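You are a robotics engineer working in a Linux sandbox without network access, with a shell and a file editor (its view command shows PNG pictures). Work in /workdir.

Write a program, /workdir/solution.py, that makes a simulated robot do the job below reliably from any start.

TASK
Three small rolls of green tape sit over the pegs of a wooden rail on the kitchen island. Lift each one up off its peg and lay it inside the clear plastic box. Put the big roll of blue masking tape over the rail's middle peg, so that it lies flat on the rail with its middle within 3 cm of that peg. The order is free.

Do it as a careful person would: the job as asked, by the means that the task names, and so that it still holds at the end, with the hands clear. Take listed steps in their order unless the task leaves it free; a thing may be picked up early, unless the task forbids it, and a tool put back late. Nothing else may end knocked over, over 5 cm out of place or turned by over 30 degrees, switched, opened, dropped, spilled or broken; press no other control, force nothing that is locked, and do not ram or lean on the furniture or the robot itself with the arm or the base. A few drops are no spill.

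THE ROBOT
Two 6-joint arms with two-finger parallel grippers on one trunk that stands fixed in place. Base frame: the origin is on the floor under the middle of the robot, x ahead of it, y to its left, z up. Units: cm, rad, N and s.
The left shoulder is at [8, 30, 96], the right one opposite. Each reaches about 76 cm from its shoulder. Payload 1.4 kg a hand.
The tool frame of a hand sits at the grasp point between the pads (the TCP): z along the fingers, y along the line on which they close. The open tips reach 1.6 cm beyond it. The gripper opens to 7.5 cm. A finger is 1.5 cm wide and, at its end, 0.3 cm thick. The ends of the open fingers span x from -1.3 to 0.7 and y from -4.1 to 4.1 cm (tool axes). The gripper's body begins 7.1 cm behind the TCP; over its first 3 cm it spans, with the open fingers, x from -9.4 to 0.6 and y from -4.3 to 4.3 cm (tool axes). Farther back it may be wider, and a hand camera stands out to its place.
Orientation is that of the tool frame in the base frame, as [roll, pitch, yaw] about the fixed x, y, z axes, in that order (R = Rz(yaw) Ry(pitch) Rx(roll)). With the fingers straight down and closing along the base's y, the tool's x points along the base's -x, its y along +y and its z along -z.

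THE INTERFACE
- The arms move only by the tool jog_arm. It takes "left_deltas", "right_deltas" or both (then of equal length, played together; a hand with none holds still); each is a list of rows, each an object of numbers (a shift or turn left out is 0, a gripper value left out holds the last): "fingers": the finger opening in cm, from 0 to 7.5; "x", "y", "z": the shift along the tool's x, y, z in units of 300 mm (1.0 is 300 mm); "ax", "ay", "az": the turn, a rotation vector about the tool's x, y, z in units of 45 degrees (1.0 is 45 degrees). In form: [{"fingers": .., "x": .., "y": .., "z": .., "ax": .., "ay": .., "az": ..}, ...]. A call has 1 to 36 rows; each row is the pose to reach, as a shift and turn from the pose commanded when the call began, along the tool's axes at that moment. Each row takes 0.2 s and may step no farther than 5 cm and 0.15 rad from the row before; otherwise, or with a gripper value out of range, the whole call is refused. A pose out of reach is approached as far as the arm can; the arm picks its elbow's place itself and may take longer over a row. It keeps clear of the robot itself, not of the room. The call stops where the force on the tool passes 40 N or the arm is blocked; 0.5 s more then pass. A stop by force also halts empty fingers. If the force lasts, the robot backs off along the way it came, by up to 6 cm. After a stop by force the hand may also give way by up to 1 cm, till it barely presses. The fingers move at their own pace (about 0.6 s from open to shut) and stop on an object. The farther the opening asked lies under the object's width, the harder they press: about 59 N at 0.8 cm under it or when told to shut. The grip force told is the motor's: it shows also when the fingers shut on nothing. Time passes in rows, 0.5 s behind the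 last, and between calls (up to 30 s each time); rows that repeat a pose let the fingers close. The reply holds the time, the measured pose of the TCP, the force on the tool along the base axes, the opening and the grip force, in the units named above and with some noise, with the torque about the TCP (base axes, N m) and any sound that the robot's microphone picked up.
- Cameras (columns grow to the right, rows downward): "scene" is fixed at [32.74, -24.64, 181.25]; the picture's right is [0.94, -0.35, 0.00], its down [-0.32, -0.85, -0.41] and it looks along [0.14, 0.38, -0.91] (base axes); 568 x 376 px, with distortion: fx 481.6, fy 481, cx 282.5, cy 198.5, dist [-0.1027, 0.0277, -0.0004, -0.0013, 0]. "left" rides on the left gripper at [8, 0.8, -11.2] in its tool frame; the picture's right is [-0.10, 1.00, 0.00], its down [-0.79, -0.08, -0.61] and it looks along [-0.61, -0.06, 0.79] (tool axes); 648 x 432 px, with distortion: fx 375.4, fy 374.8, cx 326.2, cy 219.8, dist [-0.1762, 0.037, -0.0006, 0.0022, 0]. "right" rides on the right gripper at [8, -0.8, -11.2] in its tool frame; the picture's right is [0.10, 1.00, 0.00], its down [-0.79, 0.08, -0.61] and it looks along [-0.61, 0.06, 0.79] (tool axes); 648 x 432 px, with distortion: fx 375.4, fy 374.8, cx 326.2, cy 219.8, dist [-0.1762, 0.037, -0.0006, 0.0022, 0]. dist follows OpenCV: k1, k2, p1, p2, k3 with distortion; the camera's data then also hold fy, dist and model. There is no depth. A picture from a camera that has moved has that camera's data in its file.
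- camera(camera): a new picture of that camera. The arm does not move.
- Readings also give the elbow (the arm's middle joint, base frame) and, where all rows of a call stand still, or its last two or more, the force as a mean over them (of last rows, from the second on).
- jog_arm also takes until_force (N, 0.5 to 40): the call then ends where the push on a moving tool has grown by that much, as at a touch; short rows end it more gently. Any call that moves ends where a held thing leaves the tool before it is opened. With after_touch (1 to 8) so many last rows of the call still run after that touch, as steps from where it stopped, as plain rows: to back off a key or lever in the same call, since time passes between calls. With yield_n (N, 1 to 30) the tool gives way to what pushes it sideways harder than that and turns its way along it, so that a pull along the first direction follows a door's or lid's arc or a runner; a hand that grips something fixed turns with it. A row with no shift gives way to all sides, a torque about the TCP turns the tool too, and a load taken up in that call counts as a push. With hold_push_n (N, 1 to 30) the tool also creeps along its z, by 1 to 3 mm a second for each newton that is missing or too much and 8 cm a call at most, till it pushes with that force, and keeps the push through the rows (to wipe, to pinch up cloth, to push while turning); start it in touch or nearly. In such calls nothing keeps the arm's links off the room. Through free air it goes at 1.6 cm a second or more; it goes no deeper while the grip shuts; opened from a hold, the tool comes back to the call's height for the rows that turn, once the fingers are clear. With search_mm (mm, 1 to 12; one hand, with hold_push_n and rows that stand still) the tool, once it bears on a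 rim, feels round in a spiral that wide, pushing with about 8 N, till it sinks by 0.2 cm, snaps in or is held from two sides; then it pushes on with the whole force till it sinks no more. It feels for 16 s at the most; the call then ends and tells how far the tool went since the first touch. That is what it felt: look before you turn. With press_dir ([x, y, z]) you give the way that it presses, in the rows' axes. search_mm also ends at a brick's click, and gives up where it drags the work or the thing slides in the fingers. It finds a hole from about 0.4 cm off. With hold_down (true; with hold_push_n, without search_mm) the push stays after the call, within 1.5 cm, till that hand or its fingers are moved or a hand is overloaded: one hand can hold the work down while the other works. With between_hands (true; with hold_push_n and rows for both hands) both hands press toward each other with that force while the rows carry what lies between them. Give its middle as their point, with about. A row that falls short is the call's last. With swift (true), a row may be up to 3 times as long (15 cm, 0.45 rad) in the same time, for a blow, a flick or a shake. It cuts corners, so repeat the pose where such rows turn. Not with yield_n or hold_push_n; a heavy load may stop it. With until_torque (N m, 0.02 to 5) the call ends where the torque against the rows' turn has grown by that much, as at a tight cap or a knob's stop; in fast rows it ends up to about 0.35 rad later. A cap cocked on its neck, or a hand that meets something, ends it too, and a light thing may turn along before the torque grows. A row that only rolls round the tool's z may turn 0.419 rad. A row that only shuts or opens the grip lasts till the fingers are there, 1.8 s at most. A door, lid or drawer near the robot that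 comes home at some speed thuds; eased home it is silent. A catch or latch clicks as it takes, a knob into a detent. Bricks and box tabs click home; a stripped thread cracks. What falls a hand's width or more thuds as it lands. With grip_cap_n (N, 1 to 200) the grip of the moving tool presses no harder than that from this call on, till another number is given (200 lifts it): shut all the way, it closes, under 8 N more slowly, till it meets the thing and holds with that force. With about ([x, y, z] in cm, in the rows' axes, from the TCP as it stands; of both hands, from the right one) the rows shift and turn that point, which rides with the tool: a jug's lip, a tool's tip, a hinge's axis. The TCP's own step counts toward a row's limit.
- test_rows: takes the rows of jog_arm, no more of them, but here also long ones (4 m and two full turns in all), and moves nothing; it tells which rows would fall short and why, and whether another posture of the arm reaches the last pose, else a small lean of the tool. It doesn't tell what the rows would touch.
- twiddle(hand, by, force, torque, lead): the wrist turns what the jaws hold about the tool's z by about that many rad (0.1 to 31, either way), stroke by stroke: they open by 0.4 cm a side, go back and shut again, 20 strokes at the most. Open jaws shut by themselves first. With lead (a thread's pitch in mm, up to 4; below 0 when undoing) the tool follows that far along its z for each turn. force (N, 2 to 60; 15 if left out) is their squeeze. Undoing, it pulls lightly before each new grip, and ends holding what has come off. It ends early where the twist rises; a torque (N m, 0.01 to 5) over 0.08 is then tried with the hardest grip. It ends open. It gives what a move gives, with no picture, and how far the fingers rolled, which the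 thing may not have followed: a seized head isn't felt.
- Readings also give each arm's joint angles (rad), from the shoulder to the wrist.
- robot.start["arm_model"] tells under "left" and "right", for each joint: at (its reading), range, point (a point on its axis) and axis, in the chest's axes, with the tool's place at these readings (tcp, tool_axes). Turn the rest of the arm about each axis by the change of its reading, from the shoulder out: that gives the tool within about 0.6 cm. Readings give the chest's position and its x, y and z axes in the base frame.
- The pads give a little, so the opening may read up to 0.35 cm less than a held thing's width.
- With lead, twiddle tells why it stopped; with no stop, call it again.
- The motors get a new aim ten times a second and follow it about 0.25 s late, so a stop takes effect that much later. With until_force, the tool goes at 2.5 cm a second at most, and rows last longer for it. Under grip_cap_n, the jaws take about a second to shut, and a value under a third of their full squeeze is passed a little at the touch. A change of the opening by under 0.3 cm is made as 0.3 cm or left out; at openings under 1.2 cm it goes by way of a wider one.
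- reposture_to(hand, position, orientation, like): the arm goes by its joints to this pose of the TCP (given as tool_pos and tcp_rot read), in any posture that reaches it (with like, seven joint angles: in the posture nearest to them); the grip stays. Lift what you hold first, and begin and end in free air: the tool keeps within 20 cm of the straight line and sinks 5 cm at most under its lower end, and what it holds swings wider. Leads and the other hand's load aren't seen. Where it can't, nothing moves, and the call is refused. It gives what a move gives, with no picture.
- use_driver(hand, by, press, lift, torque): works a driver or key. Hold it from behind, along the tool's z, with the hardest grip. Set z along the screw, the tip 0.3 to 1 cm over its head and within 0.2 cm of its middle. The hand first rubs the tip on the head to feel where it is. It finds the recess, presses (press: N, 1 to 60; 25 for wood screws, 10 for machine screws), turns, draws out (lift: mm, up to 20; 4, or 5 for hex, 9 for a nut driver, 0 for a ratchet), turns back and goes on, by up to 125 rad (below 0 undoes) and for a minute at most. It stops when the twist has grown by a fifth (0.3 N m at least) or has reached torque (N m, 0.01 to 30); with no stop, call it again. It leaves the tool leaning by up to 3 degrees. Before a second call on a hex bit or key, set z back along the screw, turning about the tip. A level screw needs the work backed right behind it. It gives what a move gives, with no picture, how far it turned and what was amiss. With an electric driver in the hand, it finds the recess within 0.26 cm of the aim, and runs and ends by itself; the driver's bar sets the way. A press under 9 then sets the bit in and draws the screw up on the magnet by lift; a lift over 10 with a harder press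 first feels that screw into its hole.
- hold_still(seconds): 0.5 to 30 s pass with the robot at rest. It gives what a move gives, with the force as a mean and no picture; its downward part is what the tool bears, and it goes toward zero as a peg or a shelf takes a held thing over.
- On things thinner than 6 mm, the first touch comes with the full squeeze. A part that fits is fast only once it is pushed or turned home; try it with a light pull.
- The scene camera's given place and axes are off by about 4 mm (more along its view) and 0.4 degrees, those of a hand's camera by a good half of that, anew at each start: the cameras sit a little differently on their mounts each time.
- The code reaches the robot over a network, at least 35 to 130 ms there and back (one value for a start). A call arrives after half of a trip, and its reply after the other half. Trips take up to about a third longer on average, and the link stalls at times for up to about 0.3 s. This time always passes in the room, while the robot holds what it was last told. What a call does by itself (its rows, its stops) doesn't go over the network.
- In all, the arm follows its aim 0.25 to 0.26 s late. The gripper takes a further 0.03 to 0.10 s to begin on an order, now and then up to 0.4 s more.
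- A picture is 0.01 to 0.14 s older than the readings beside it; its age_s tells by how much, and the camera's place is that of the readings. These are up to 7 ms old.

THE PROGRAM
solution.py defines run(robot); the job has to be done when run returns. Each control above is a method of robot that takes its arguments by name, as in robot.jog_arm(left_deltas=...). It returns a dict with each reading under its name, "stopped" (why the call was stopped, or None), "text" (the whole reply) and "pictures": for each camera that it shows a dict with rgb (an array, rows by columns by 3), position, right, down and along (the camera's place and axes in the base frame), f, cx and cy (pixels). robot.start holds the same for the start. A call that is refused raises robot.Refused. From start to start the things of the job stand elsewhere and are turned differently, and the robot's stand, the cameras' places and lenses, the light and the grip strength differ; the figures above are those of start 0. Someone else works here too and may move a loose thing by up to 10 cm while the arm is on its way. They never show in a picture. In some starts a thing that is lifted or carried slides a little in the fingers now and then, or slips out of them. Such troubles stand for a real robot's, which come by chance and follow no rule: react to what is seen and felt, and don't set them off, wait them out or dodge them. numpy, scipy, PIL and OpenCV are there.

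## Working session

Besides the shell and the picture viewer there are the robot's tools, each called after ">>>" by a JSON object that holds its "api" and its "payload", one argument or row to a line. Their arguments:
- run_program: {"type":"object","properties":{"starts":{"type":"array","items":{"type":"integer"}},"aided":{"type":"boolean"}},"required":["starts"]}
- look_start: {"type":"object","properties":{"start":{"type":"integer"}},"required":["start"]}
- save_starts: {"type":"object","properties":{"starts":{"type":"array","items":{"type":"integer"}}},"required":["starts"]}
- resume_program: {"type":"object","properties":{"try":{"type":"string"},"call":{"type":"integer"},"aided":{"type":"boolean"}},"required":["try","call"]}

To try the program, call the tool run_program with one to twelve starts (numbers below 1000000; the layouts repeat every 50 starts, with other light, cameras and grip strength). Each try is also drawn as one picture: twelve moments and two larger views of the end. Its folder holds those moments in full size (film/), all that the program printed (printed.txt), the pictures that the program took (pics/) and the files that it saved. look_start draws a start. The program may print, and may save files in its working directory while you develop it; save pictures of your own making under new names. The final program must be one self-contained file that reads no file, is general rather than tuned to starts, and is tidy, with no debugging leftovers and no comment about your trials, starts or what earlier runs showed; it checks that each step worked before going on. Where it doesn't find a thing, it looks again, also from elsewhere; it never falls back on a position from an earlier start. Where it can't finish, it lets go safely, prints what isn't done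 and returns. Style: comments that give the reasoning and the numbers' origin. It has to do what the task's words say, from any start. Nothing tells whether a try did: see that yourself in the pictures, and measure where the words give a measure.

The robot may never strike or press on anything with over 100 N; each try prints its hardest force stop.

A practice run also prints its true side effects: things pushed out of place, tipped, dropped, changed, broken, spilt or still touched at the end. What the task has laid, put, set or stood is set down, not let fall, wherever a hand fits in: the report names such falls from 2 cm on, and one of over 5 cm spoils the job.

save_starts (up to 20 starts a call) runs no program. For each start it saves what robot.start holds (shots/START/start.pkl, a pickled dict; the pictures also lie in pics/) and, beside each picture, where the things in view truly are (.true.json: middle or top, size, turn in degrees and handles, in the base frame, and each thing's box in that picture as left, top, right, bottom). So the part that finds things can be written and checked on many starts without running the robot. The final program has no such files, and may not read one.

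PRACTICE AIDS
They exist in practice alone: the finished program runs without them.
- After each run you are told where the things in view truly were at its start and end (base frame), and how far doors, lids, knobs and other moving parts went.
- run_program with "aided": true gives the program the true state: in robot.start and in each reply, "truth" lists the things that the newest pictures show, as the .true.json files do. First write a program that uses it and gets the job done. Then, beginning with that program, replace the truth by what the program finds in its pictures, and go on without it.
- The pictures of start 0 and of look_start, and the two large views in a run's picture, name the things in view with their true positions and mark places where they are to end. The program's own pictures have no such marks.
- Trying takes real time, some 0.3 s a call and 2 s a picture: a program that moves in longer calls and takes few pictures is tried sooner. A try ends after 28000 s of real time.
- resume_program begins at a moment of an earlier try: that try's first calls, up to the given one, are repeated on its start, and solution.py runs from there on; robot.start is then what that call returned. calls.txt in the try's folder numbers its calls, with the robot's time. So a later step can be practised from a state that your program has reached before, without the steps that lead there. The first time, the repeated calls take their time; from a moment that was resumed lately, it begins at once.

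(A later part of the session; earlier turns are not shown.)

```bash
cd /workdir && cat src/a_base.py src/b_vision.py
```

```text
"""Move three green tape rolls from their pegs into the clear box, then ring the middle peg
with the blue roll.

The scene camera tells roughly where things are. Every grasp and every placing is then aimed
with the hand's own camera, because the arm's readings are off by several degrees, while the
camera rides with the fingers.

Over the rail the hand has to lean far forward to reach, and round a roll the fingers are too
wide for the box. So each green roll is taken across its middle off the peg, set down on the
island, and taken again by its wall with a steep hand, which fits down to the box's floor.

Units: cm, N and s; angles in rad unless noted.
"""
from collections import namedtuple
from itertools import permutations, product

import cv2
import numpy as np
from scipy.optimize import least_squares
from scipy.spatial.transform import Rotation

UP = np.array([0.0, 0.0, 1.0])

# Measured sizes of the island and of the things of the job.
TABLE = 88.85                       # height of the island's top
RAIL_TOP = TABLE + 3.75
RAIL_HALF = np.array([13.0, 3.0])   # half length and half width
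PEG_PITCH = 8.0
PEG_TOP = RAIL_TOP + 2.5
BOX_RIM = TABLE + 5.85              # height of the middle of the rim's bead
BOX_FLOOR = TABLE + 0.35
BOX_HALF = np.array([8.1, 4.5])     # half length and half width over the rim
BOX_FLOOR_HALF = np.array([6.8, 3.25])
BOX_CORNER = 2.2                    # radius of the rim's corners
# The box's rim and its tub from outside, each between two outlines (half sizes, corner, height).
BOX_PARTS = [[((8.08, 4.48), 2.4, BOX_RIM + 0.15), ((8.08, 4.48), 2.4, BOX_RIM - 0.2)],
             [((7.65, 4.05), 2.0, BOX_RIM - 0.2), ((7.05, 3.53), 1.7, TABLE + 0.2)]]

# A roll: outer radius, half height, radius at which its colour ends inside, and the weights of
# red, green and blue that make its colour stand out from wood, grey and the pale blue floor.
Roll = namedtuple("Roll", "name radius half bore weights")
GREEN = Roll("green roll", 3.08, 0.95, 2.02, (-0.7, 1.0, -0.3))
BLUE = Roll("blue roll", 4.70, 1.80, 3.80, (0.0, -1.0, 1.0))


# ---------------------------------------------------------------- geometry

def turn(vector):
    """Rotation matrix of a rotation vector."""
    return Rotation.from_rotvec(vector).as_matrix()


def turn_of(matrix):
    """Rotation vector of a rotation matrix."""
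    return Rotation.from_matrix(matrix).as_rotvec()


def norm(vector):
    return float(np.linalg.norm(vector))


def heading(angle):
    return np.stack([np.cos(angle), np.sin(angle), 0 * angle], -1)


def at_height(point, z):
    return np.array([point[0], point[1], z])


def apart(a, b):
    """Distance of two points as seen from above."""
    return norm(a[:2] - b[:2])


def tilt_of(axis):
    """Angle between a roll's axis and the vertical."""
    return float(np.arccos(min(1.0, abs(axis[2]))))


def tipping(axis):
    """The shortest rotation that takes the vertical to an axis."""
    return Rotation.align_vectors([axis], [UP])[0].as_matrix()


def hand_axes(azimuth, pitch):
    """Tool axes with a level closing line and the fingers leaning toward azimuth by pitch."""
    azimuth, pitch = np.broadcast_arrays(azimuth, pitch)
    z = np.sin(pitch)[..., None] * heading(azimuth) - np.cos(pitch)[..., None] * UP
    y = heading(azimuth + np.pi / 2)
    return np.stack([np.cross(y, z), y, z], -1)


def rounded_distance(xy, half, corner):
    """Signed distance from a rounded rectangle about the origin, negative inside."""
    d = np.abs(xy) - (half - corner)
    return np.linalg.norm(np.maximum(d, 0), axis=-1) + np.minimum(d.max(-1), 0) - corner


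class Place(namedtuple("Place", "centre yaw")):
    """Where the box or the rail stands; yaw is the direction of its length."""

    @property
    def axes(self):
        return turn(self.yaw * UP)

    def local(self, points):
        return ((points - self.centre) @ self.axes)[..., :2]

    def carry(self, point, before):
        """Where a point is that has ridden along from an earlier place to this one."""
        return self.centre + self.axes @ before.axes.T @ (point - before.centre)


# ---------------------------------------------------------------- pictures

class View:
    """A picture with its lens and its camera's place (rows of axes: right, down, along)."""

    def __init__(self, picture):
        self.rgb = cv2.GaussianBlur(picture["rgb"].astype(np.float32), (0, 0), 0.7)
        self.position = np.array(picture["position"], float)
        given = [picture["right"], picture["down"], picture["along"]]
        u, _, vt = np.linalg.svd(np.array(given, float))
        self.axes = u @ vt
        self.focal = np.array([picture["f"], picture.get("fy", picture["f"])])
        self.middle = np.array([picture["cx"], picture["cy"]])
        self.dist = np.array(picture.get("dist", np.zeros(5)), float)
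        # The robot is dark and grey; nothing of the job is.
        bright = self.rgb.max(2)
        self.dark = ((bright < 90) & (bright - self.rgb.min(2) < 18)).astype(np.float32)

    def project(self, points):
        seen = (points - self.position) @ self.axes.T
        depth = np.maximum(seen[..., 2], 0.01)
        x, y = seen[..., 0] / depth, seen[..., 1] / depth
        k1, k2, p1, p2, k3 = self.dist
        r2 = x * x + y * y
        gain = 1 + r2 * (k1 + r2 * (k2 + r2 * k3))
        bent = np.stack([x * gain + 2 * p1 * x * y + p2 * (r2 + 2 * x * x),
                         y * gain + 2 * p2 * x * y + p1 * (r2 + 2 * y * y)], -1)
        return np.clip(bent * self.focal + self.middle, -9999, 9999)

    def outward(self, points, tangents):
        """Pixels of points on an outline, and the outline's outward normals in the picture."""
        pixels = self.project(points)
        along = self.project(points + 0.01 * tangents) - pixels
        along /= np.linalg.norm(along, axis=1, keepdims=True) + 1e-9
        return pixels, np.column_stack([-along[:, 1], along[:, 0]])

    def shows(self, points):
        """Whether points lie within the picture."""
        seen = (points - self.position) @ self.axes.T
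        pixels = self.project(points)
        # Far off the axis the lens model folds points back into the picture.
        ahead = np.linalg.norm(seen[..., :2], axis=-1) < 1.5 * seen[..., 2]
        return ahead & ((pixels >= 0) & (pixels < self.dark.shape[::-1])).all(-1)

    def behind(self, point, z):
        """Where the line of sight through a point reaches height z."""
        way = point - self.position
        return self.position + way * (z - self.position[2]) / way[2]

    def pixels_per_cm(self, point):
        return self.focal[0] / norm(point - self.position)

    def tint(self, roll):
        """How strongly each pixel has the roll's colour; linear, so edges stay in place."""
        return self.rgb @ np.array(roll.weights, np.float32) / 255

    def purity(self, roll):
        """The tint without the brightness: about 0 on wood and 0.2 to 0.5 on the roll."""
        return self.tint(roll) * 255 / (self.rgb.max(2) + 25)

    def blueness(self):
        """Log ratio of blue to red, which light and shade leave alone."""
        return np.log((self.rgb[..., 2] + 20) / (self.rgb[..., 0] + 20))


def sample(image, pixels, outside=0.0):
    """Values of an image at an array of pixels with one or two leading dimensions."""
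    grid = pixels.astype(np.float32).reshape(len(pixels), -1, 2)
    values = cv2.remap(image, grid, None, cv2.INTER_LINEAR, borderValue=(outside,) * 4)
    return values.reshape(pixels.shape[:-1] + image.shape[2:])


def level_grid(centre, reach, cell):
    """Points of a level grid that reaches so far in x and y from its centre."""
    x, y = np.meshgrid(*[np.arange(-r, r + cell / 2, cell) for r in reach])
    return centre + np.stack([x, y, 0 * x], -1)


# ---------------------------------------------------------------- finding rolls

Sighting = namedtuple("Sighting", "roll centre axis support")


def roll_outline(roll, centre, axis, eye, count=48):
    """Points and tangents of the edges at which a roll's colour ends, seen from eye."""
    height = (eye - centre) @ axis
    toward = eye - centre - height * axis
    distance = norm(toward) + 1e-6
    toward /= distance
    aside = np.cross(axis, toward)
    angles = (np.arange(count) + 0.5) * 2 * np.pi / count
    radial = np.outer(np.cos(angles), toward) + np.outer(np.sin(angles), aside)
    along = np.cross(axis, radial)
    wall_seen = np.cos(angles) > roll.radius / distance
    points, tangents = [], []
    for side in (1, -1):
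        face = centre + side * roll.half * axis
        face_seen = side * height > roll.half
        # A rim is on the silhouette where just one of the two surfaces at it shows.
        edge = wall_seen != face_seen
        points.append(face + roll.radius * radial[edge])
        tangents.append(along[edge] * (side if face_seen else -side))
        if side * height > roll.half + 0.12 * distance:
            points.append(face + roll.bore * radial[::2])
            tangents.append(-side * along[::2])
        if distance > 1.5 * roll.radius:
            graze = np.arccos(roll.radius / distance)
            flank = roll.radius * (np.cos(graze) * toward + side * np.sin(graze) * aside)
            points.append(centre + flank + np.outer(np.linspace(-0.7, 0.7, 5) * roll.half, axis))
            tangents.append(np.tile(side * axis, (5, 1)))
    return np.vstack(points), np.vstack(tangents)


def strongest_edges(image, pixels, normals, window):
    """Offset along each normal at which the image falls most steeply, and by how much."""
    steps = np.arange(-window - 1.5, window + 1.6, 0.5)
    profile = sample(image, pixels[:, None] + steps[:, None] * normals[:, None], np.nan)
    fall = np.nan_to_num(profile[:, :-4] - profile[:, 4:])
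    steps = steps[2:-2]
    best = np.argmax(fall * (1 - 0.3 * (steps / steps[-1]) ** 2), 1).clip(1, len(steps) - 2)
    before, peak, after = (fall[np.arange(len(best)), best + i] for i in (-1, 0, 1))
    between = np.clip((before - after) / (2 * (before - 2 * peak + after) - 1e-9), -1, 1)
    return steps[best] + 0.5 * between, peak


def fit_roll(view, roll, centre, axis, height_doubt, axis_doubt):
    """Fit a roll's outline to the picture's edges, from a guess that is within 0.7 cm.

    The doubts (cm, rad) say how far the guessed height and axis may be off. The support of
    the result is the share of the unhidden outline that lies on an edge.
    """
    tint = view.tint(roll)
    scale = view.pixels_per_cm(centre)
    state = np.zeros(6)                                  # shift and turn from the guess
    for reach in (0.8, 0.5, 0.3, 0.15, 0.1):
        rotation = turn(state[3:])
        points, tangents = roll_outline(roll, centre + state[:3], rotation @ axis, view.position)
        pixels, normals = view.outward(points, tangents)
        window = max(2.0, round(reach * scale))
        offsets, falls = strongest_edges(tint, pixels, normals, window)
        edges = pixels + offsets[:, None] * normals
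        unhidden = sample(view.dark, pixels, 1.0) < 0.5
        # An edge against the robot may be a finger's edge in front of the roll.
        free = sample(view.dark, edges + 3 * normals, 1.0) < 0.5
        good = free & (falls > 0.03)
        if good.sum() < 16:
            return Sighting(roll, centre, axis, 0.0)
        body = (points[good] - centre - state[:3]) @ rotation

        def misfit(s):
            moved = view.project(centre + s[:3] + body @ turn(s[3:]).T)
            return ((moved - edges[good]) * normals[good]).sum(1)

        for _ in range(3):
            weight = 1 / np.sqrt(1 + (misfit(state) / max(0.5, window / 5)) ** 2)
            state = least_squares(lambda s: np.r_[weight * misfit(s), s[:2] / 3, s[2] / height_doubt,
                                                  s[3:] / axis_doubt], state, max_nfev=4).x
    on_edge = (np.abs(misfit(state)) < 1.0).sum()
    support = on_edge / max((unhidden & free).sum(), on_edge, 0.5 * len(points))
    return Sighting(roll, centre + state[:3], turn(state[3:]) @ axis, float(support))


def search_roll(view, roll, centre, axis, reach):
    """The place within reach of centre where a roll's outline best encloses its colour."""
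    purity = np.clip(view.purity(roll), 0, 0.2)
    points, tangents = roll_outline(roll, centre, axis, view.position, 24)
    _, normals = view.outward(points, tangents)
    band = normals * max(1.5, 0.25 * view.pixels_per_cm(centre))
    across = np.arange(-reach, reach + 0.01, 0.3)
    sight = (centre - view.position) / norm(centre - view.position)
    right = np.cross(view.axes[1], sight)
    frame = np.array([right / norm(right), np.cross(sight, right / norm(right)), sight])
    shifts = np.stack(np.meshgrid(across, across, across[::2]), -1).reshape(-1, 3) @ frame
    pixels = view.project(points + shifts[:, None])
    score = (sample(purity, pixels - band) - sample(purity, pixels + band)).mean(1)
    return centre + shifts[np.argmax(score)]


def find_roll(view, guess, reach):
    """A roll as it shows in a hand's view within reach of a guess."""
    centre = search_roll(view, guess.roll, guess.centre, guess.axis, reach)
    return fit_roll(view, guess.roll, centre, guess.axis, 1.0, 0.1)


def ring_spots(view, roll, z, region):
    """Middles of the rings of a roll's colour in a region (centre, reach), put at height z."""
    cell = 0.25
    grid = level_grid(at_height(region[0], z), region[1], cell)
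    purity = np.clip(sample(view.purity(roll), view.project(grid)), 0, 0.2)
    radius = np.linalg.norm(level_grid(np.zeros(3), (roll.radius + 0.5,) * 2, cell), axis=2)
    face = ((radius > roll.bore + 0.1) & (radius < roll.radius - 0.1)).astype(np.float32)
    hole = (radius < 0.5 * roll.bore).astype(np.float32)
    score = cv2.filter2D(purity, -1, face / face.sum() - hole / hole.sum())
    spots = []
    while score.max() > 0.06 and len(spots) < 8:
        spots.append(grid[np.unravel_index(np.argmax(score), score.shape)])
        score[np.linalg.norm(grid - spots[-1], axis=2) < 0.8 * roll.radius] = 0
    return spots


# ---------------------------------------------------------------- finding the box

def rounded_outline(half, corner, count):
    """Evenly spaced points and outward normals of a level rounded rectangle about the origin."""
    angles = np.linspace(0, 2 * np.pi, 2000, endpoint=False) + 1e-3
    normals = heading(np.r_[angles, angles[0]])
    points = np.sign(normals) * np.r_[np.subtract(half, corner), 0] + corner * normals
    length = np.r_[0, np.cumsum(np.linalg.norm(np.diff(points, axis=0), axis=1))]
    marks = (np.arange(count) + 0.5) * length[-1] / count
    return [np.column_stack([np.interp(marks, length, c) for c in values.T]) for values in (points, normals)]


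def search_box(view, region, yaws, cell):
    """The best match of the rim's outline within a region, and its score from 0 to 1.

    The clear plastic makes what lies behind it about 5 % bluer. The score is the share of the
    outline along which the blueness rises inward; far stronger edges belong to other things.
    """
    margin = 10.0
    grid = level_grid(at_height(region[0], BOX_RIM), np.add(region[1], margin), cell)
    blur = max(0.1, 0.4 * cell * view.pixels_per_cm(region[0]))
    top = sample(cv2.GaussianBlur(view.blueness(), (0, 0), blur), view.project(grid), np.nan)
    top = cv2.GaussianBlur(top, (0, 0), 0.17 / cell)
    slope = np.nan_to_num(np.dstack(np.gradient(top, cell)[::-1]))
    steep = np.linalg.norm(slope, axis=2, keepdims=True)
    field = (slope / np.hypot(steep, 0.025) / (1 + (steep / 0.25) ** 2)).astype(np.float32)
    points, normals = rounded_outline(BOX_HALF, BOX_CORNER, 160)
    half = int(round(margin / cell))
    best = (-1.0, None)
    for yaw in yaws:
        rotation = turn(yaw * UP)
        cells = np.round(points @ rotation.T / cell).astype(int) + half
        template = np.zeros((2 * half + 1, 2 * half + 1, 2), np.float32)
        np.add.at(template, (cells[:, 1], cells[:, 0]), -(normals @ rotation.T)[:, :2])
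        _, score, _, (i, j) = cv2.minMaxLoc(cv2.matchTemplate(field, template, cv2.TM_CCORR))
        if score / len(points) > best[0]:
            best = (score / len(points), Place(grid[j + half, i + half], yaw))
    return best


def box_silhouette(view, box, count=100):
    """Points (in the box's own axes) on its silhouette, their pixels and outward normals."""
    def flatten(points):
        seen = (box.centre + points @ box.axes.T - view.position) @ view.axes.T
        return (seen[:, :2] / np.maximum(seen[:, 2:], 1.0)).astype(np.float32)

    hulls = []
    for part in BOX_PARTS:
        points = np.vstack([rounded_outline(half, corner, 120)[0] + (z - BOX_RIM) * UP for half, corner, z in part])
        order = cv2.convexHull(flatten(points), returnPoints=False).ravel()
        hulls.append(points[np.r_[order[::-1], order[-1]]])
    points, tangents = [], []
    for hull, other in permutations(hulls):
        length = np.r_[0, np.cumsum(np.linalg.norm(np.diff(flatten(hull), axis=0), axis=1))]
        marks = (np.arange(count) + 0.5) * length[-1] / count
        here, ahead = (np.column_stack([np.interp(marks + step, length, c) for c in hull.T])
                       for step in (0, 0.2 * length[-1] / count))
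        cover = flatten(other)
        bare = [cv2.pointPolygonTest(cover, spot.tolist(), False) < 0 for spot in flatten(here)]
        points.append(here[bare])
        tangents.append((ahead - here)[bare])
    points = np.vstack(points)
    return (points, *view.outward(box.centre + points @ box.axes.T, np.vstack(tangents) @ box.axes.T))


def clear_of_things(view):
    """Where a picture shows neither the robot nor a roll, nor their blurred edges."""
    hidden = (view.dark > 0.5) | (view.purity(GREEN) > 0.08) | (view.purity(BLUE) > 0.15)
    return 1 - cv2.dilate(hidden.astype(np.float32), np.ones((7, 7), np.uint8))


def nudge_box(view, box, reach, swing):
    """The place within reach and swing of a guess at which the box's silhouette fits best."""
    scale = view.pixels_per_cm(box.centre)
    clear = clear_of_things(view)
    blur = max(0.6, 0.1 * scale)
    blueness = cv2.GaussianBlur(view.blueness() * clear, (0, 0), blur) / (cv2.GaussianBlur(clear, (0, 0), blur) + 1e-6)
    shifts = level_grid(np.zeros(3), (reach, reach), 0.25).reshape(-1, 1, 3)
    best = (-np.inf, box)
    for yaw in box.yaw + np.linspace(-swing, swing, 2 * int(swing / 0.04) + 1):
        turned = Place(box.centre, yaw)
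        points, _, normals = box_silhouette(view, turned, 60)
        pixels = view.project(box.centre + points @ turned.axes.T + shifts)
        inner, outer = (pixels + way * max(1.5, 0.25 * scale) * normals for way in (-1, 1))
        rise = sample(blueness, inner) - sample(blueness, outer)
        votes = rise / np.hypot(rise, 0.025) / (1 + (rise / 0.2) ** 2) * sample(clear, inner) * sample(clear, outer)
        score = votes.mean(1)
        if score.max() > best[0]:
            best = (score.max(), Place(box.centre + shifts[score.argmax(), 0], yaw))
    return best[1]


def fit_box(view, box, height_doubt):
    """Fit the box's silhouette to the picture's edges, from a guess that is within 0.6 cm.

    Returns the place and the share of the unhidden silhouette that lies on an edge.
    """
    scale = view.pixels_per_cm(box.centre)
    blueness = cv2.GaussianBlur(view.blueness(), (0, 0), max(0.5, 0.07 * scale))
    clear = clear_of_things(view)
    state = np.zeros(4)                                  # shift and turn from the guess

    def place(s):
        return Place(box.centre + s[:3], box.yaw + s[3])

    for reach in (0.7, 0.45, 0.3, 0.3):
        points, pixels, out = box_silhouette(view, place(state))
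        offsets, falls = strongest_edges(blueness, pixels, out, max(2.0, round(reach * scale)))
        edges = pixels + offsets[:, None] * out
        free = sample(clear, pixels) * sample(clear, edges) > 0.5
        good = free & (falls > 0.008) & (falls < 0.15)
        if good.sum() < 20:
            return box, 0.0

        def misfit(s):
            moved = view.project(place(s).centre + points @ place(s).axes.T)
            return ((moved - edges) * out).sum(1)[good] / max(0.6, 0.07 * scale)

        for _ in range(3):
            weight = 1 / np.sqrt(1 + (misfit(state) * 0.3 / reach) ** 2)
            state = least_squares(lambda s: np.r_[weight * misfit(s), s[:2], s[2] / height_doubt],
                                  state, max_nfev=4).x
    return place(state), float((np.abs(misfit(state)) < 1.5).sum() / max(free.sum(), 0.4 * len(points)))


# ---------------------------------------------------------------- finding the fingertips

def camera_offset(view, tcp, axes):
    """How far the hand's camera sits from its given place (tool axes), and the fit's support.

    It is found from the outline of the fully open fingertips, whose true place is known.
    """
    points, tangents = [], []
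    for side in (1, -1):
        # The end of the pad, the finger's top, and its outer flank, which thickens backward.
        corners = np.array([[-0.5, 3.75, 1.6], [0.6, 3.75, 1.6], [0.6, 4.0, 1.6], [0.6, 4.2, 0.0]])
        corners[:, 1] *= side
        for a, b, count in zip(corners, corners[1:], (8, 3, 8)):
            points.append(a + np.outer(np.linspace(0.2, 0.85, count), b - a))
            tangents.append(np.tile(side * (a - b), (count, 1)))
    points, tangents = tcp + np.vstack(points) @ axes.T, np.vstack(tangents) @ axes.T
    darkness = -np.minimum(view.rgb.max(2), 170) / 255
    _, normals = view.outward(points, tangents)
    across = np.arange(-0.9, 0.91, 0.075)
    shifts = np.stack(np.meshgrid(across, across, across[::3]), -1).reshape(-1, 3) @ view.axes
    pixels = view.project(points + shifts[:, None])
    contrast = sample(darkness, pixels - 2 * normals) - sample(darkness, pixels + 2 * normals)
    shift = shifts[np.argmax(np.minimum(contrast, 0.15).mean(1))]
    pixels = view.project(points + shift)
    offsets, falls = strongest_edges(darkness, pixels, normals, 3)
    edges = pixels + offsets[:, None] * normals

    def misfit(s):
        return ((view.project(points + s) - edges) * normals).sum(1) * (falls > 0.06)

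    shift = least_squares(lambda s: np.r_[misfit(s), s], shift, loss="cauchy").x
    return -shift @ axes, float(((np.abs(misfit(shift)) < 1.2) & (falls > 0.06)).mean())
```

```bash
cd /workdir && cat src/c_arm.py src/d_scene.py
```

```text
# ---------------------------------------------------------------- the arms

class Trouble(Exception):
    """A step did not work out; the caller may look again and retry."""


class Arm:
    """One arm, moved and read in the scene camera's frame.

    The readings' error behaves like fixed offsets of the six joints. These, and the shift of
    the scene camera's frame, are estimated from the rolls that the hand's camera sees.
    """

    OPEN = 7.5

    def __init__(self, robot, side):
        self.robot, self.side = robot, side
        model = robot.start["arm_model"][side]
        chest = np.array(robot.start["chest position"])
        self.real = [i for i, axis in enumerate(model["axis"]) if norm(axis) > 0.5]
        self.zero = np.array(model["at"])[self.real]
        self.pivots = np.array(model["point"])[self.real] + chest
        self.hinges = np.array([np.divide(model["axis"][i], norm(model["axis"][i])) for i in self.real])
        u, _, vt = np.linalg.svd(np.array(model["tool_axes"]).T)
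        self.tool = (np.array(model["tcp"]) + chest, u @ vt)
        # Plans stay off the joints' ends, which leaves room for corrections. The elbow (third
        # joint) is straight at 0.2 rad, where the arm can't correct its reach at all.
        self.limits = np.array(model["range"])[self.real] + [0.07, -0.07]
        self.limits[2, 0] = 0.6
        self.error = np.zeros(9)                        # six joint offsets, then the shift
        self.doubt, self.taught = self.first_doubt(), False
        self.mount, self.mount_support = np.zeros(3), 0.0
        self.read(robot.start)
        self.command = self.reading

    # ---- kinematics

    def chain(self, joints):
        """Tool place, tool axes, and the joints' pivots and hinges at one or many postures."""
        angles = joints - self.zero
        rotation = np.broadcast_to(np.eye(3), angles.shape[:-1] + (3, 3))
        shift, pivots, hinges = 0.0, [], []
        for i, (hinge, pivot) in enumerate(zip(self.hinges, self.pivots)):
            pivots.append(rotation @ pivot + shift)
            hinges.append(rotation @ hinge)
            spin, angle = np.cross(np.eye(3), hinge), angles[..., i, None, None]
            rotation = rotation @ (np.eye(3) + np.sin(angle) * spin + (1 - np.cos(angle)) * (spin @ spin))
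            shift = pivots[-1] - rotation @ pivot
        return (rotation @ self.tool[0] + shift, rotation @ self.tool[1],
                np.stack(pivots, -2), np.stack(hinges, -2))

    def bearing(self, points):
        """Direction of points from the shoulder."""
        way = points - self.pivots[0]
        return np.arctan2(way[..., 1], way[..., 0])

    def solve_all(self, tcps, axes, slack=0.0):
        """Joint readings that truly put the tool at many poses; NaN where out of reach."""
        limits = self.limits + slack * np.array([-1, 1])
        limits[2, 0] -= 4 * slack + self.error[2]
        joints = np.tile([0.0, 0.7, 1.0, 0.9, np.pi / 2, 0.0], (len(tcps), 1))
        joints[:, 0] = self.bearing(tcps) * self.hinges[0, 2]
        last = np.full(len(tcps), np.inf)
        busy = np.arange(len(tcps))
        for _ in range(40):
            if not len(busy):
                break
            at, rotation, pivots, hinges = self.chain(joints[busy] + self.error[:6])
            # A turn is weighed as the way of a point 20 cm out.
            miss = np.c_[tcps[busy] - self.error[6:] - at, 20 * turn_of(axes[busy] @ rotation.swapaxes(1, 2))]
            size = np.linalg.norm(miss, axis=1)
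            effect = np.concatenate([np.cross(hinges, at[:, None] - pivots), 20 * hinges], 2)
            step = np.linalg.solve(effect @ effect.swapaxes(1, 2) + 0.3 * np.eye(6), effect @ miss[..., None])
            step = step[..., 0] / np.maximum(1, np.abs(step).max(1) / 0.4)
            joints[busy] = np.clip(joints[busy] + step, *limits.T)
            going = (size > 0.03) & (np.abs(last[busy] - size) > 0.005)
            last[busy] = size
            busy = busy[going]
        joints[last > 0.05] = np.nan
        return joints

    def solve(self, tcp, axes):
        """Joint readings for one pose; the room that plans leave may be used here."""
        joints = self.solve_all(tcp[None], axes[None], slack=0.05)[0]
        if np.isnan(joints[0]):
            raise Trouble("a pose is out of reach")
        return joints

    def first_doubt(self):
        """Covariance of the error before anything is seen.

        Single joints may be off by 6 degrees, but with the fingers down in front of the
        shoulder their effects on the fingertips cancel to within about 5 mm.
        """
        doubt = np.diag(np.r_[np.radians([1.5, 4, 6, 6, 2.5, 3.5]), 0.8, 0.8, 0.3] ** 2)
        posture = self.solve(at_height(self.pivots[1] + [37, 0, 0], 90), hand_axes(0.0, 0.0))
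        at, _, pivots, hinges = self.chain(posture)
        effect = np.c_[np.cross(hinges, at - pivots).T, np.zeros((3, 3))]
        gain = doubt @ effect.T @ np.linalg.inv(effect @ doubt @ effect.T + 0.5 ** 2 * np.eye(3))
        return doubt - gain @ effect @ doubt

    def correction(self, error):
        """Rotation and shift that take what is read in this posture to what is true."""
        at, axes, _, _ = self.chain(np.array([self.joints, self.joints + error[:6]]))
        rotation = axes[1] @ axes[0].T
        return rotation, at[1] + error[6:] - rotation @ at[0]

    def read(self, reply):
        self.reading = (np.array(reply[f"{self.side}_tool_pos"], float),
                        Rotation.from_euler("xyz", reply[f"{self.side}_tcp_rot"]).as_matrix())
        self.joints = np.array(reply[f"{self.side}_joint angles"])[self.real]
        self.gap = reply[f"{self.side}_finger_gap"]
        self.force = np.array(reply[f"{self.side}_contact_force"])
        self.update_pose()

    def update_pose(self):
        rotation, shift = self.correction(self.error)
        self.tcp, self.axes = rotation @ self.reading[0] + shift, rotation @ self.reading[1]

    def lag(self):
        """How far the tool stands off its command."""
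        return self.reading[0] - self.command[0]

    # ---- seeing

    def look(self):
        """A picture of the hand's camera, with the camera's best known place."""
        view = View(self.robot.camera(camera=self.side)["pictures"][self.side])
        if self.gap > self.OPEN - 0.1 and self.mount_support < 0.9:
            offset, support = camera_offset(view, *self.reading)
            if support > max(self.mount_support, 0.6):
                self.mount, self.mount_support = offset, support
        view.given = (view.position + self.reading[1] @ self.mount, view.axes)
        self.place_camera(view)
        return view

    def place_camera(self, view):
        rotation, shift = self.correction(self.error)
        view.position, view.axes = rotation @ view.given[0] + shift, view.given[1] @ rotation.T

    def expect(self, view, marks):
        """Where known rolls show in a view, going by the error that fits them all best.

        The green rolls look alike and the error can move one onto its neighbour, so they are
        sought together: likely errors are drawn at random, each round closer to the best ones.
        """
        _, _, pivots, hinges = self.chain(self.joints + self.error[:6])
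        root = np.linalg.cholesky(self.doubt)
        turns = root[:6].T @ hinges
        shifts = root[:6].T @ np.cross(hinges, view.position - pivots) + root[6:].T
        random = np.random.default_rng(0)
        mean, spread = np.zeros(9), 1.5 * np.eye(9)
        for blur in (0.8, 0.5, 0.3, 0.2):
            trials = random.multivariate_normal(mean, spread, 2500)
            rotations, eyes = turn(trials @ turns), view.position + trials @ shifts
            score = -0.002 * (trials ** 2).sum(1)
            for mark in marks:
                points, tangents = roll_outline(mark.roll, mark.centre, mark.axis, view.position, 16)
                width = blur * view.pixels_per_cm(mark.centre)
                band = 0.8 * width * view.outward(points, tangents)[1]
                purity = cv2.GaussianBlur(np.clip(view.purity(mark.roll), 0, 0.2), (0, 0), 0.6 * width)
                pixels = view.project(view.position + (points - eyes[:, None]) @ rotations)
                score += (sample(purity, pixels - band) - sample(purity, pixels + band)).mean(1)
            order = np.argsort(-score)[:50]
            mean, spread = (trials[order[0]] + trials[order].mean(0)) / 2, 1.5 * np.cov(trials[order].T)
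        rotation, eye = rotations[order[0]], eyes[order[0]]
        return [mark._replace(centre=view.position + (mark.centre - eye) @ rotation, axis=mark.axis @ rotation)
                for mark in marks]

    def learn(self, view, pairs):
        """Refine the arm's error from (sighting, known roll) pairs, unless they defy belief."""
        root = np.linalg.cholesky(self.doubt)
        rotation, shift = self.correction(self.error)
        centres = (np.array([seen.centre for seen, _ in pairs]) - shift) @ rotation
        axes = np.array([seen.axis for seen, _ in pairs]) @ rotation
        known = np.array([mark.centre for _, mark in pairs])
        # Outlines give a roll's place to 1.5 mm and its tilt to 0.01 rad at 24 cm, less farther off.
        far = np.maximum(1, np.linalg.norm(known - view.position, axis=1) / 24)[:, None]
        weight = np.ones((len(pairs), 1))

        def misfit(change):
            rotation, shift = self.correction(self.error + root @ change)
            return np.c_[(centres @ rotation.T + shift - known) / (0.15 * far ** 2),
                         (axes @ rotation.T)[:, :2] / (0.01 * far)]

        for _ in range(4):
            fit = least_squares(lambda change: np.r_[(weight * misfit(change)).ravel(), change], np.zeros(9),
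                                method="lm")
            weight = 1 / np.sqrt(1 + (misfit(fit.x) ** 2).sum(1, keepdims=True) / 25)
        note("    learn", norm(fit.x), weight.ravel(), np.degrees((self.error + root @ fit.x)[:6]), (self.error + root @ fit.x)[6:])  # DBG
        if norm(fit.x) < 5.5:
            self.error = self.error + root @ fit.x
            self.doubt = root @ np.linalg.inv(fit.jac.T @ fit.jac) @ root.T
            self.taught = True
            self.place_camera(view)
            self.update_pose()

    def sight(self, rolls):
        """Look, correct the arm's error by the known rolls in view, and return the view."""
        view = self.look()
        # Only rolls that lie flat have a well known height and tilt.
        marks = [mark for mark in rolls if tilt_of(mark.axis) < 0.01
                 and 8 < (mark.centre - view.position) @ view.axes[2] < 45]
        pairs = []
        for mark, guess in zip(marks, self.expect(view, marks)):
            if view.shows(guess.centre):
                seen = find_roll(view, guess, 1.2)
                note("    mark", mark.roll.name[0], mark.centre, seen.centre - mark.centre, seen.axis[:2], seen.support)  # DBG
                if seen.support > 0.65:
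                    pairs.append((seen, mark))
        if pairs:
            self.learn(view, pairs)
        return view

    # ---- moving

    def play(self, poses, fingers=None, **options):
        """Run through poses given as readings; returns whether it got to the last one."""
        origin, axes = self.command
        rows = []
        for at, rotation in poses:
            values = np.r_[(at - origin) @ axes / 30, turn_of(axes.T @ rotation) / (np.pi / 4)]
            row = dict(zip(("x", "y", "z", "ax", "ay", "az"), values.tolist()))
            rows.append(row if fingers is None else dict(row, fingers=float(fingers)))
        before = self.joints
        reply = self.robot.jog_arm(**{f"{self.side}_deltas": rows}, **options)
        self.read(reply)
        # Play and sag change with the posture: by about 1 degree and 3 mm over a long move.
        way = min(1.0, norm(self.joints - before))
        self.doubt += np.diag(np.r_[[0.003] * 3, [0.012] * 3, 0.2, 0.2, 0.2] ** 2) * way
        arrived = not reply["stopped"] and "out of reach" not in reply["text"]
        self.command = poses[-1] if arrived else self.reading
        note("   ", self.side[0], len(rows), "at", self.tcp, "lag", self.reading[0] - poses[-1][0], "F", self.force, "gap", self.gap, reply["stopped"] or "", "" if arrived else "SHORT")  # DBG
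        return arrived

    def shift_to(self, tcp, axes=None, step=2.0, **options):
        """Move straight by what the tool still lacks to this pose.

        The way is added to the present command, so joint friction makes the move fall short
        rather than overshoot, and calling again closes in on the pose.
        """
        rotation = self.correction(self.error)[0]
        way = (tcp - self.tcp) @ rotation
        swing = np.zeros(3) if axes is None else turn_of(self.axes.T @ axes)
        count = int(np.clip(np.ceil(max(norm(way) / step, norm(swing) / 0.08)), 1, 35))
        origin, start = self.command
        shares = np.r_[np.arange(1, count + 1) / count, 1.0]
        return self.play([(origin + way * s, start @ turn(swing * s)) for s in shares], **options)

    def settle(self, tcp, axes, within=0.15, tries=4, **options):
        """Close in on a pose; stops pushing where something holds the tool back."""
        for _ in range(tries):
            if norm(tcp - self.tcp) < within and norm(turn_of(self.axes.T @ axes)) < 0.025:
                return True
            if not self.shift_to(tcp, axes, **options):
                break
            # Friction alone holds the tool back by 1.5 cm at most.
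            if norm(self.lag()) > 1.8:
                break
        return norm(tcp - self.tcp) < within

    def lower_to(self, tcp, axes):
        """Go down in short steps, as far as the pose or till something bears the hand."""
        for _ in range(12):
            if self.tcp[2] < tcp[2] + 0.15 or self.lag()[2] > 1.6:
                break
            if not self.shift_to(at_height(tcp, max(tcp[2], self.tcp[2] - 2.0)), axes, step=0.8):
                break

    def relax(self):
        """Give up most of a push, so that the soft joints don't spring on when it ends."""
        lag = self.lag()
        if norm(lag) > 0.6:
            self.play([(self.reading[0] - lag * 0.4 / norm(lag), self.command[1])] * 2)

    def swing_to(self, tcp, axes, **options):
        """Go to a pose with all joints together, so that none can meet its end on the way."""
        joints = self.solve(tcp, axes)
        at, axes = self.chain(self.joints)[:2]
        lead, lead_turn = self.command[0] - at, turn_of(self.command[1] @ axes.T)
        low, high = at[2], self.chain(joints)[0][2]
        for count in range(2, 120):
            poses = [self.command]
            for share in np.arange(1, count + 1) / count:
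                share += 0.6 * (3 * share ** 2 - 2 * share ** 3 - share)    # gentle at both ends
                at, axes = self.chain(self.joints + (joints - self.joints) * share)[:2]
                at[2] = max(at[2], low + (high - low) * share)              # the arc must not dip
                poses.append((at + lead * (1 - share), turn(lead_turn * (1 - share)) @ axes))
            if all(norm(a[0] - b[0]) < 4.0 and norm(turn_of(a[1].T @ b[1])) < 0.13
                   for a, b in zip(poses, poses[1:])):
                break
        poses = poses[1:] + poses[-1:]
        return all(self.play(poses[i:i + 36], **options) for i in range(0, len(poses), 36))

    def set_fingers(self, gap, rows=5, **options):
        """Open or shut the fingers; they need up to a second to begin and get there."""
        self.play([self.command] * rows, fingers=gap, **options)


# ---------------------------------------------------------------- the scene

# The part of the island that the arms can reach, as a centre and a reach in x and y.
WORK_AREA = (np.array([58.0, 0.0, 0.0]), (30.0, 56.0))


class Block(namedtuple("Block", "place half corner top")):
    """An obstacle: a rounded rectangle that stands on the island and reaches up to top."""

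    def distance(self, points):
        beside = rounded_distance(self.place.local(points), self.half, self.corner)
        above = points[..., 2] - self.top
        return np.hypot(np.maximum(beside, 0), np.maximum(above, 0)) + np.minimum(np.maximum(beside, above), 0)


def post(centre, radius, top):
    return Block(Place(centre, 0.0), np.array([radius, radius]), radius, top)


def half_height(roll, axis):
    """How far a roll reaches below and above its centre."""
    upright = np.minimum(np.abs(axis[..., 2]), 1)
    return roll.half * upright + roll.radius * np.sqrt(1 - upright ** 2)


def find_rail(view):
    """The rail, from the three green rolls that sit in a row on its pegs; None if not seen."""
    z = RAIL_TOP + GREEN.half
    fits = [fit_roll(view, GREEN, view.behind(spot, z), UP, 0.01, 0.001)
            for spot in ring_spots(view, GREEN, z, WORK_AREA)]
    for a, middle, b in permutations([seen.centre for seen in fits if seen.support > 0.5], 3):
        if abs(apart(a, b) - 2 * PEG_PITCH) < 2.5 and apart(middle, (a + b) / 2) < 2.0:
            return Place(at_height((a + middle + b) / 3, RAIL_TOP), np.arctan2(*(b - a)[1::-1]))
    return None


class Scene:
    """What one picture of the scene camera tells of the things of the job."""

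    CELL = 0.5

    def __init__(self, view, rail):
        self.rail = rail
        self.pegs = [rail.centre + k * PEG_PITCH * heading(rail.yaw) for k in (-1, 0, 1)]
        self.map_island(view)
        self.box = self.find_box(view)
        self.rolls = self.find_rolls(view, GREEN) + self.find_rolls(view, BLUE)[:1]

    # ---- finding

    def map_island(self, view):
        """Map how far each spot lies from the island's edge and from anything that is on it."""
        self.grid = level_grid(at_height(WORK_AREA[0], TABLE), WORK_AREA[1], self.CELL)
        colour = np.log(sample(view.rgb, view.project(self.grid)) + 10)
        # Most of what surrounds the rail is bare top; shade changes its brightness alone.
        off = colour - np.median(colour[np.linalg.norm(self.grid - self.rail.centre, axis=2) < 20], 0)
        shade = off.mean(2)
        bare = (np.abs(off - shade[..., None]).max(2) < 0.13) & (shade > -0.5)
        bare = cv2.morphologyEx(bare.astype(np.uint8), cv2.MORPH_OPEN, np.ones((3, 3), np.uint8))
        outline = max(cv2.findContours(bare, cv2.RETR_EXTERNAL, cv2.CHAIN_APPROX_SIMPLE)[0], key=cv2.contourArea)
        island = cv2.fillConvexPoly(np.zeros_like(bare), cv2.convexHull(outline), 1)
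        things = cv2.morphologyEx(island & (1 - bare), cv2.MORPH_OPEN, np.ones((3, 3), np.uint8))
        self.to_edge = cv2.distanceTransform(island, cv2.DIST_L2, 5) * self.CELL
        self.to_things = cv2.distanceTransform(1 - things, cv2.DIST_L2, 5) * self.CELL

    def on_map(self, chart, points, outside):
        return sample(chart, (points - self.grid[0, 0])[..., :2] / self.CELL, outside)

    def find_box(self, view):
        score, box = search_box(view, WORK_AREA, np.radians(np.arange(0, 180, 4)), 0.3)
        box, support = fit_box(view, box, 0.01)
        note("  box", box.centre, np.degrees(box.yaw), score, support)  # DBG
        return box if support > 0.6 else None

    def find_rolls(self, view, roll):
        """Rolls of one kind; what each lies on, and so its height, follows from where it shows."""
        found = []
        for spot in ring_spots(view, roll, TABLE + 3, WORK_AREA):
            on_rail, in_box, on_island = (view.behind(spot, z + 2 * roll.half) - roll.half * UP
                                          for z in (RAIL_TOP, BOX_FLOOR, TABLE))
            centre = on_rail if self.over_rail(on_rail) else in_box if self.in_box(in_box) else on_island
            seen = fit_roll(view, roll, centre, UP, 0.01, 0.001)
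            note("  roll", roll.name, seen.centre, seen.support)  # DBG
            if seen.support > 0.5:
                found.append(seen)
        return sorted(found, key=lambda seen: -seen.support)

    def move_box(self, box):
        self.rolls = [seen._replace(centre=box.carry(seen.centre, self.box)) if self.in_box(seen.centre) else seen
                      for seen in self.rolls]
        self.box = box

    # ---- asking

    def over_rail(self, point):
        return bool((np.abs(self.rail.local(point)) < RAIL_HALF).all())

    def in_box(self, point):
        return self.box is not None and rounded_distance(self.box.local(point), BOX_HALF, BOX_CORNER) < -1.5

    def blocks(self):
        blocks = [Block(self.rail, RAIL_HALF, 0.1, RAIL_TOP)] + [post(peg, 0.45, PEG_TOP) for peg in self.pegs]
        blocks += [post(seen.centre, seen.roll.radius, seen.centre[2] + half_height(seen.roll, seen.axis))
                   for seen in self.rolls]
        return blocks + ([Block(self.box, BOX_HALF, BOX_CORNER, BOX_RIM + 0.2)] if self.box else [])

    def room_in_box(self, points):
        """Distance of points from the inside of the box's tapered wall."""
        share = np.clip((points[..., 2:] - BOX_FLOOR) / (BOX_RIM - BOX_FLOOR), 0, 1)
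        half = BOX_FLOOR_HALF + share * (BOX_HALF - 0.4 - BOX_FLOOR_HALF)
        inside = -rounded_distance(self.box.local(points), half, BOX_CORNER - 0.4)
        return np.maximum(inside, points[..., 2] - BOX_RIM - 0.2)
```

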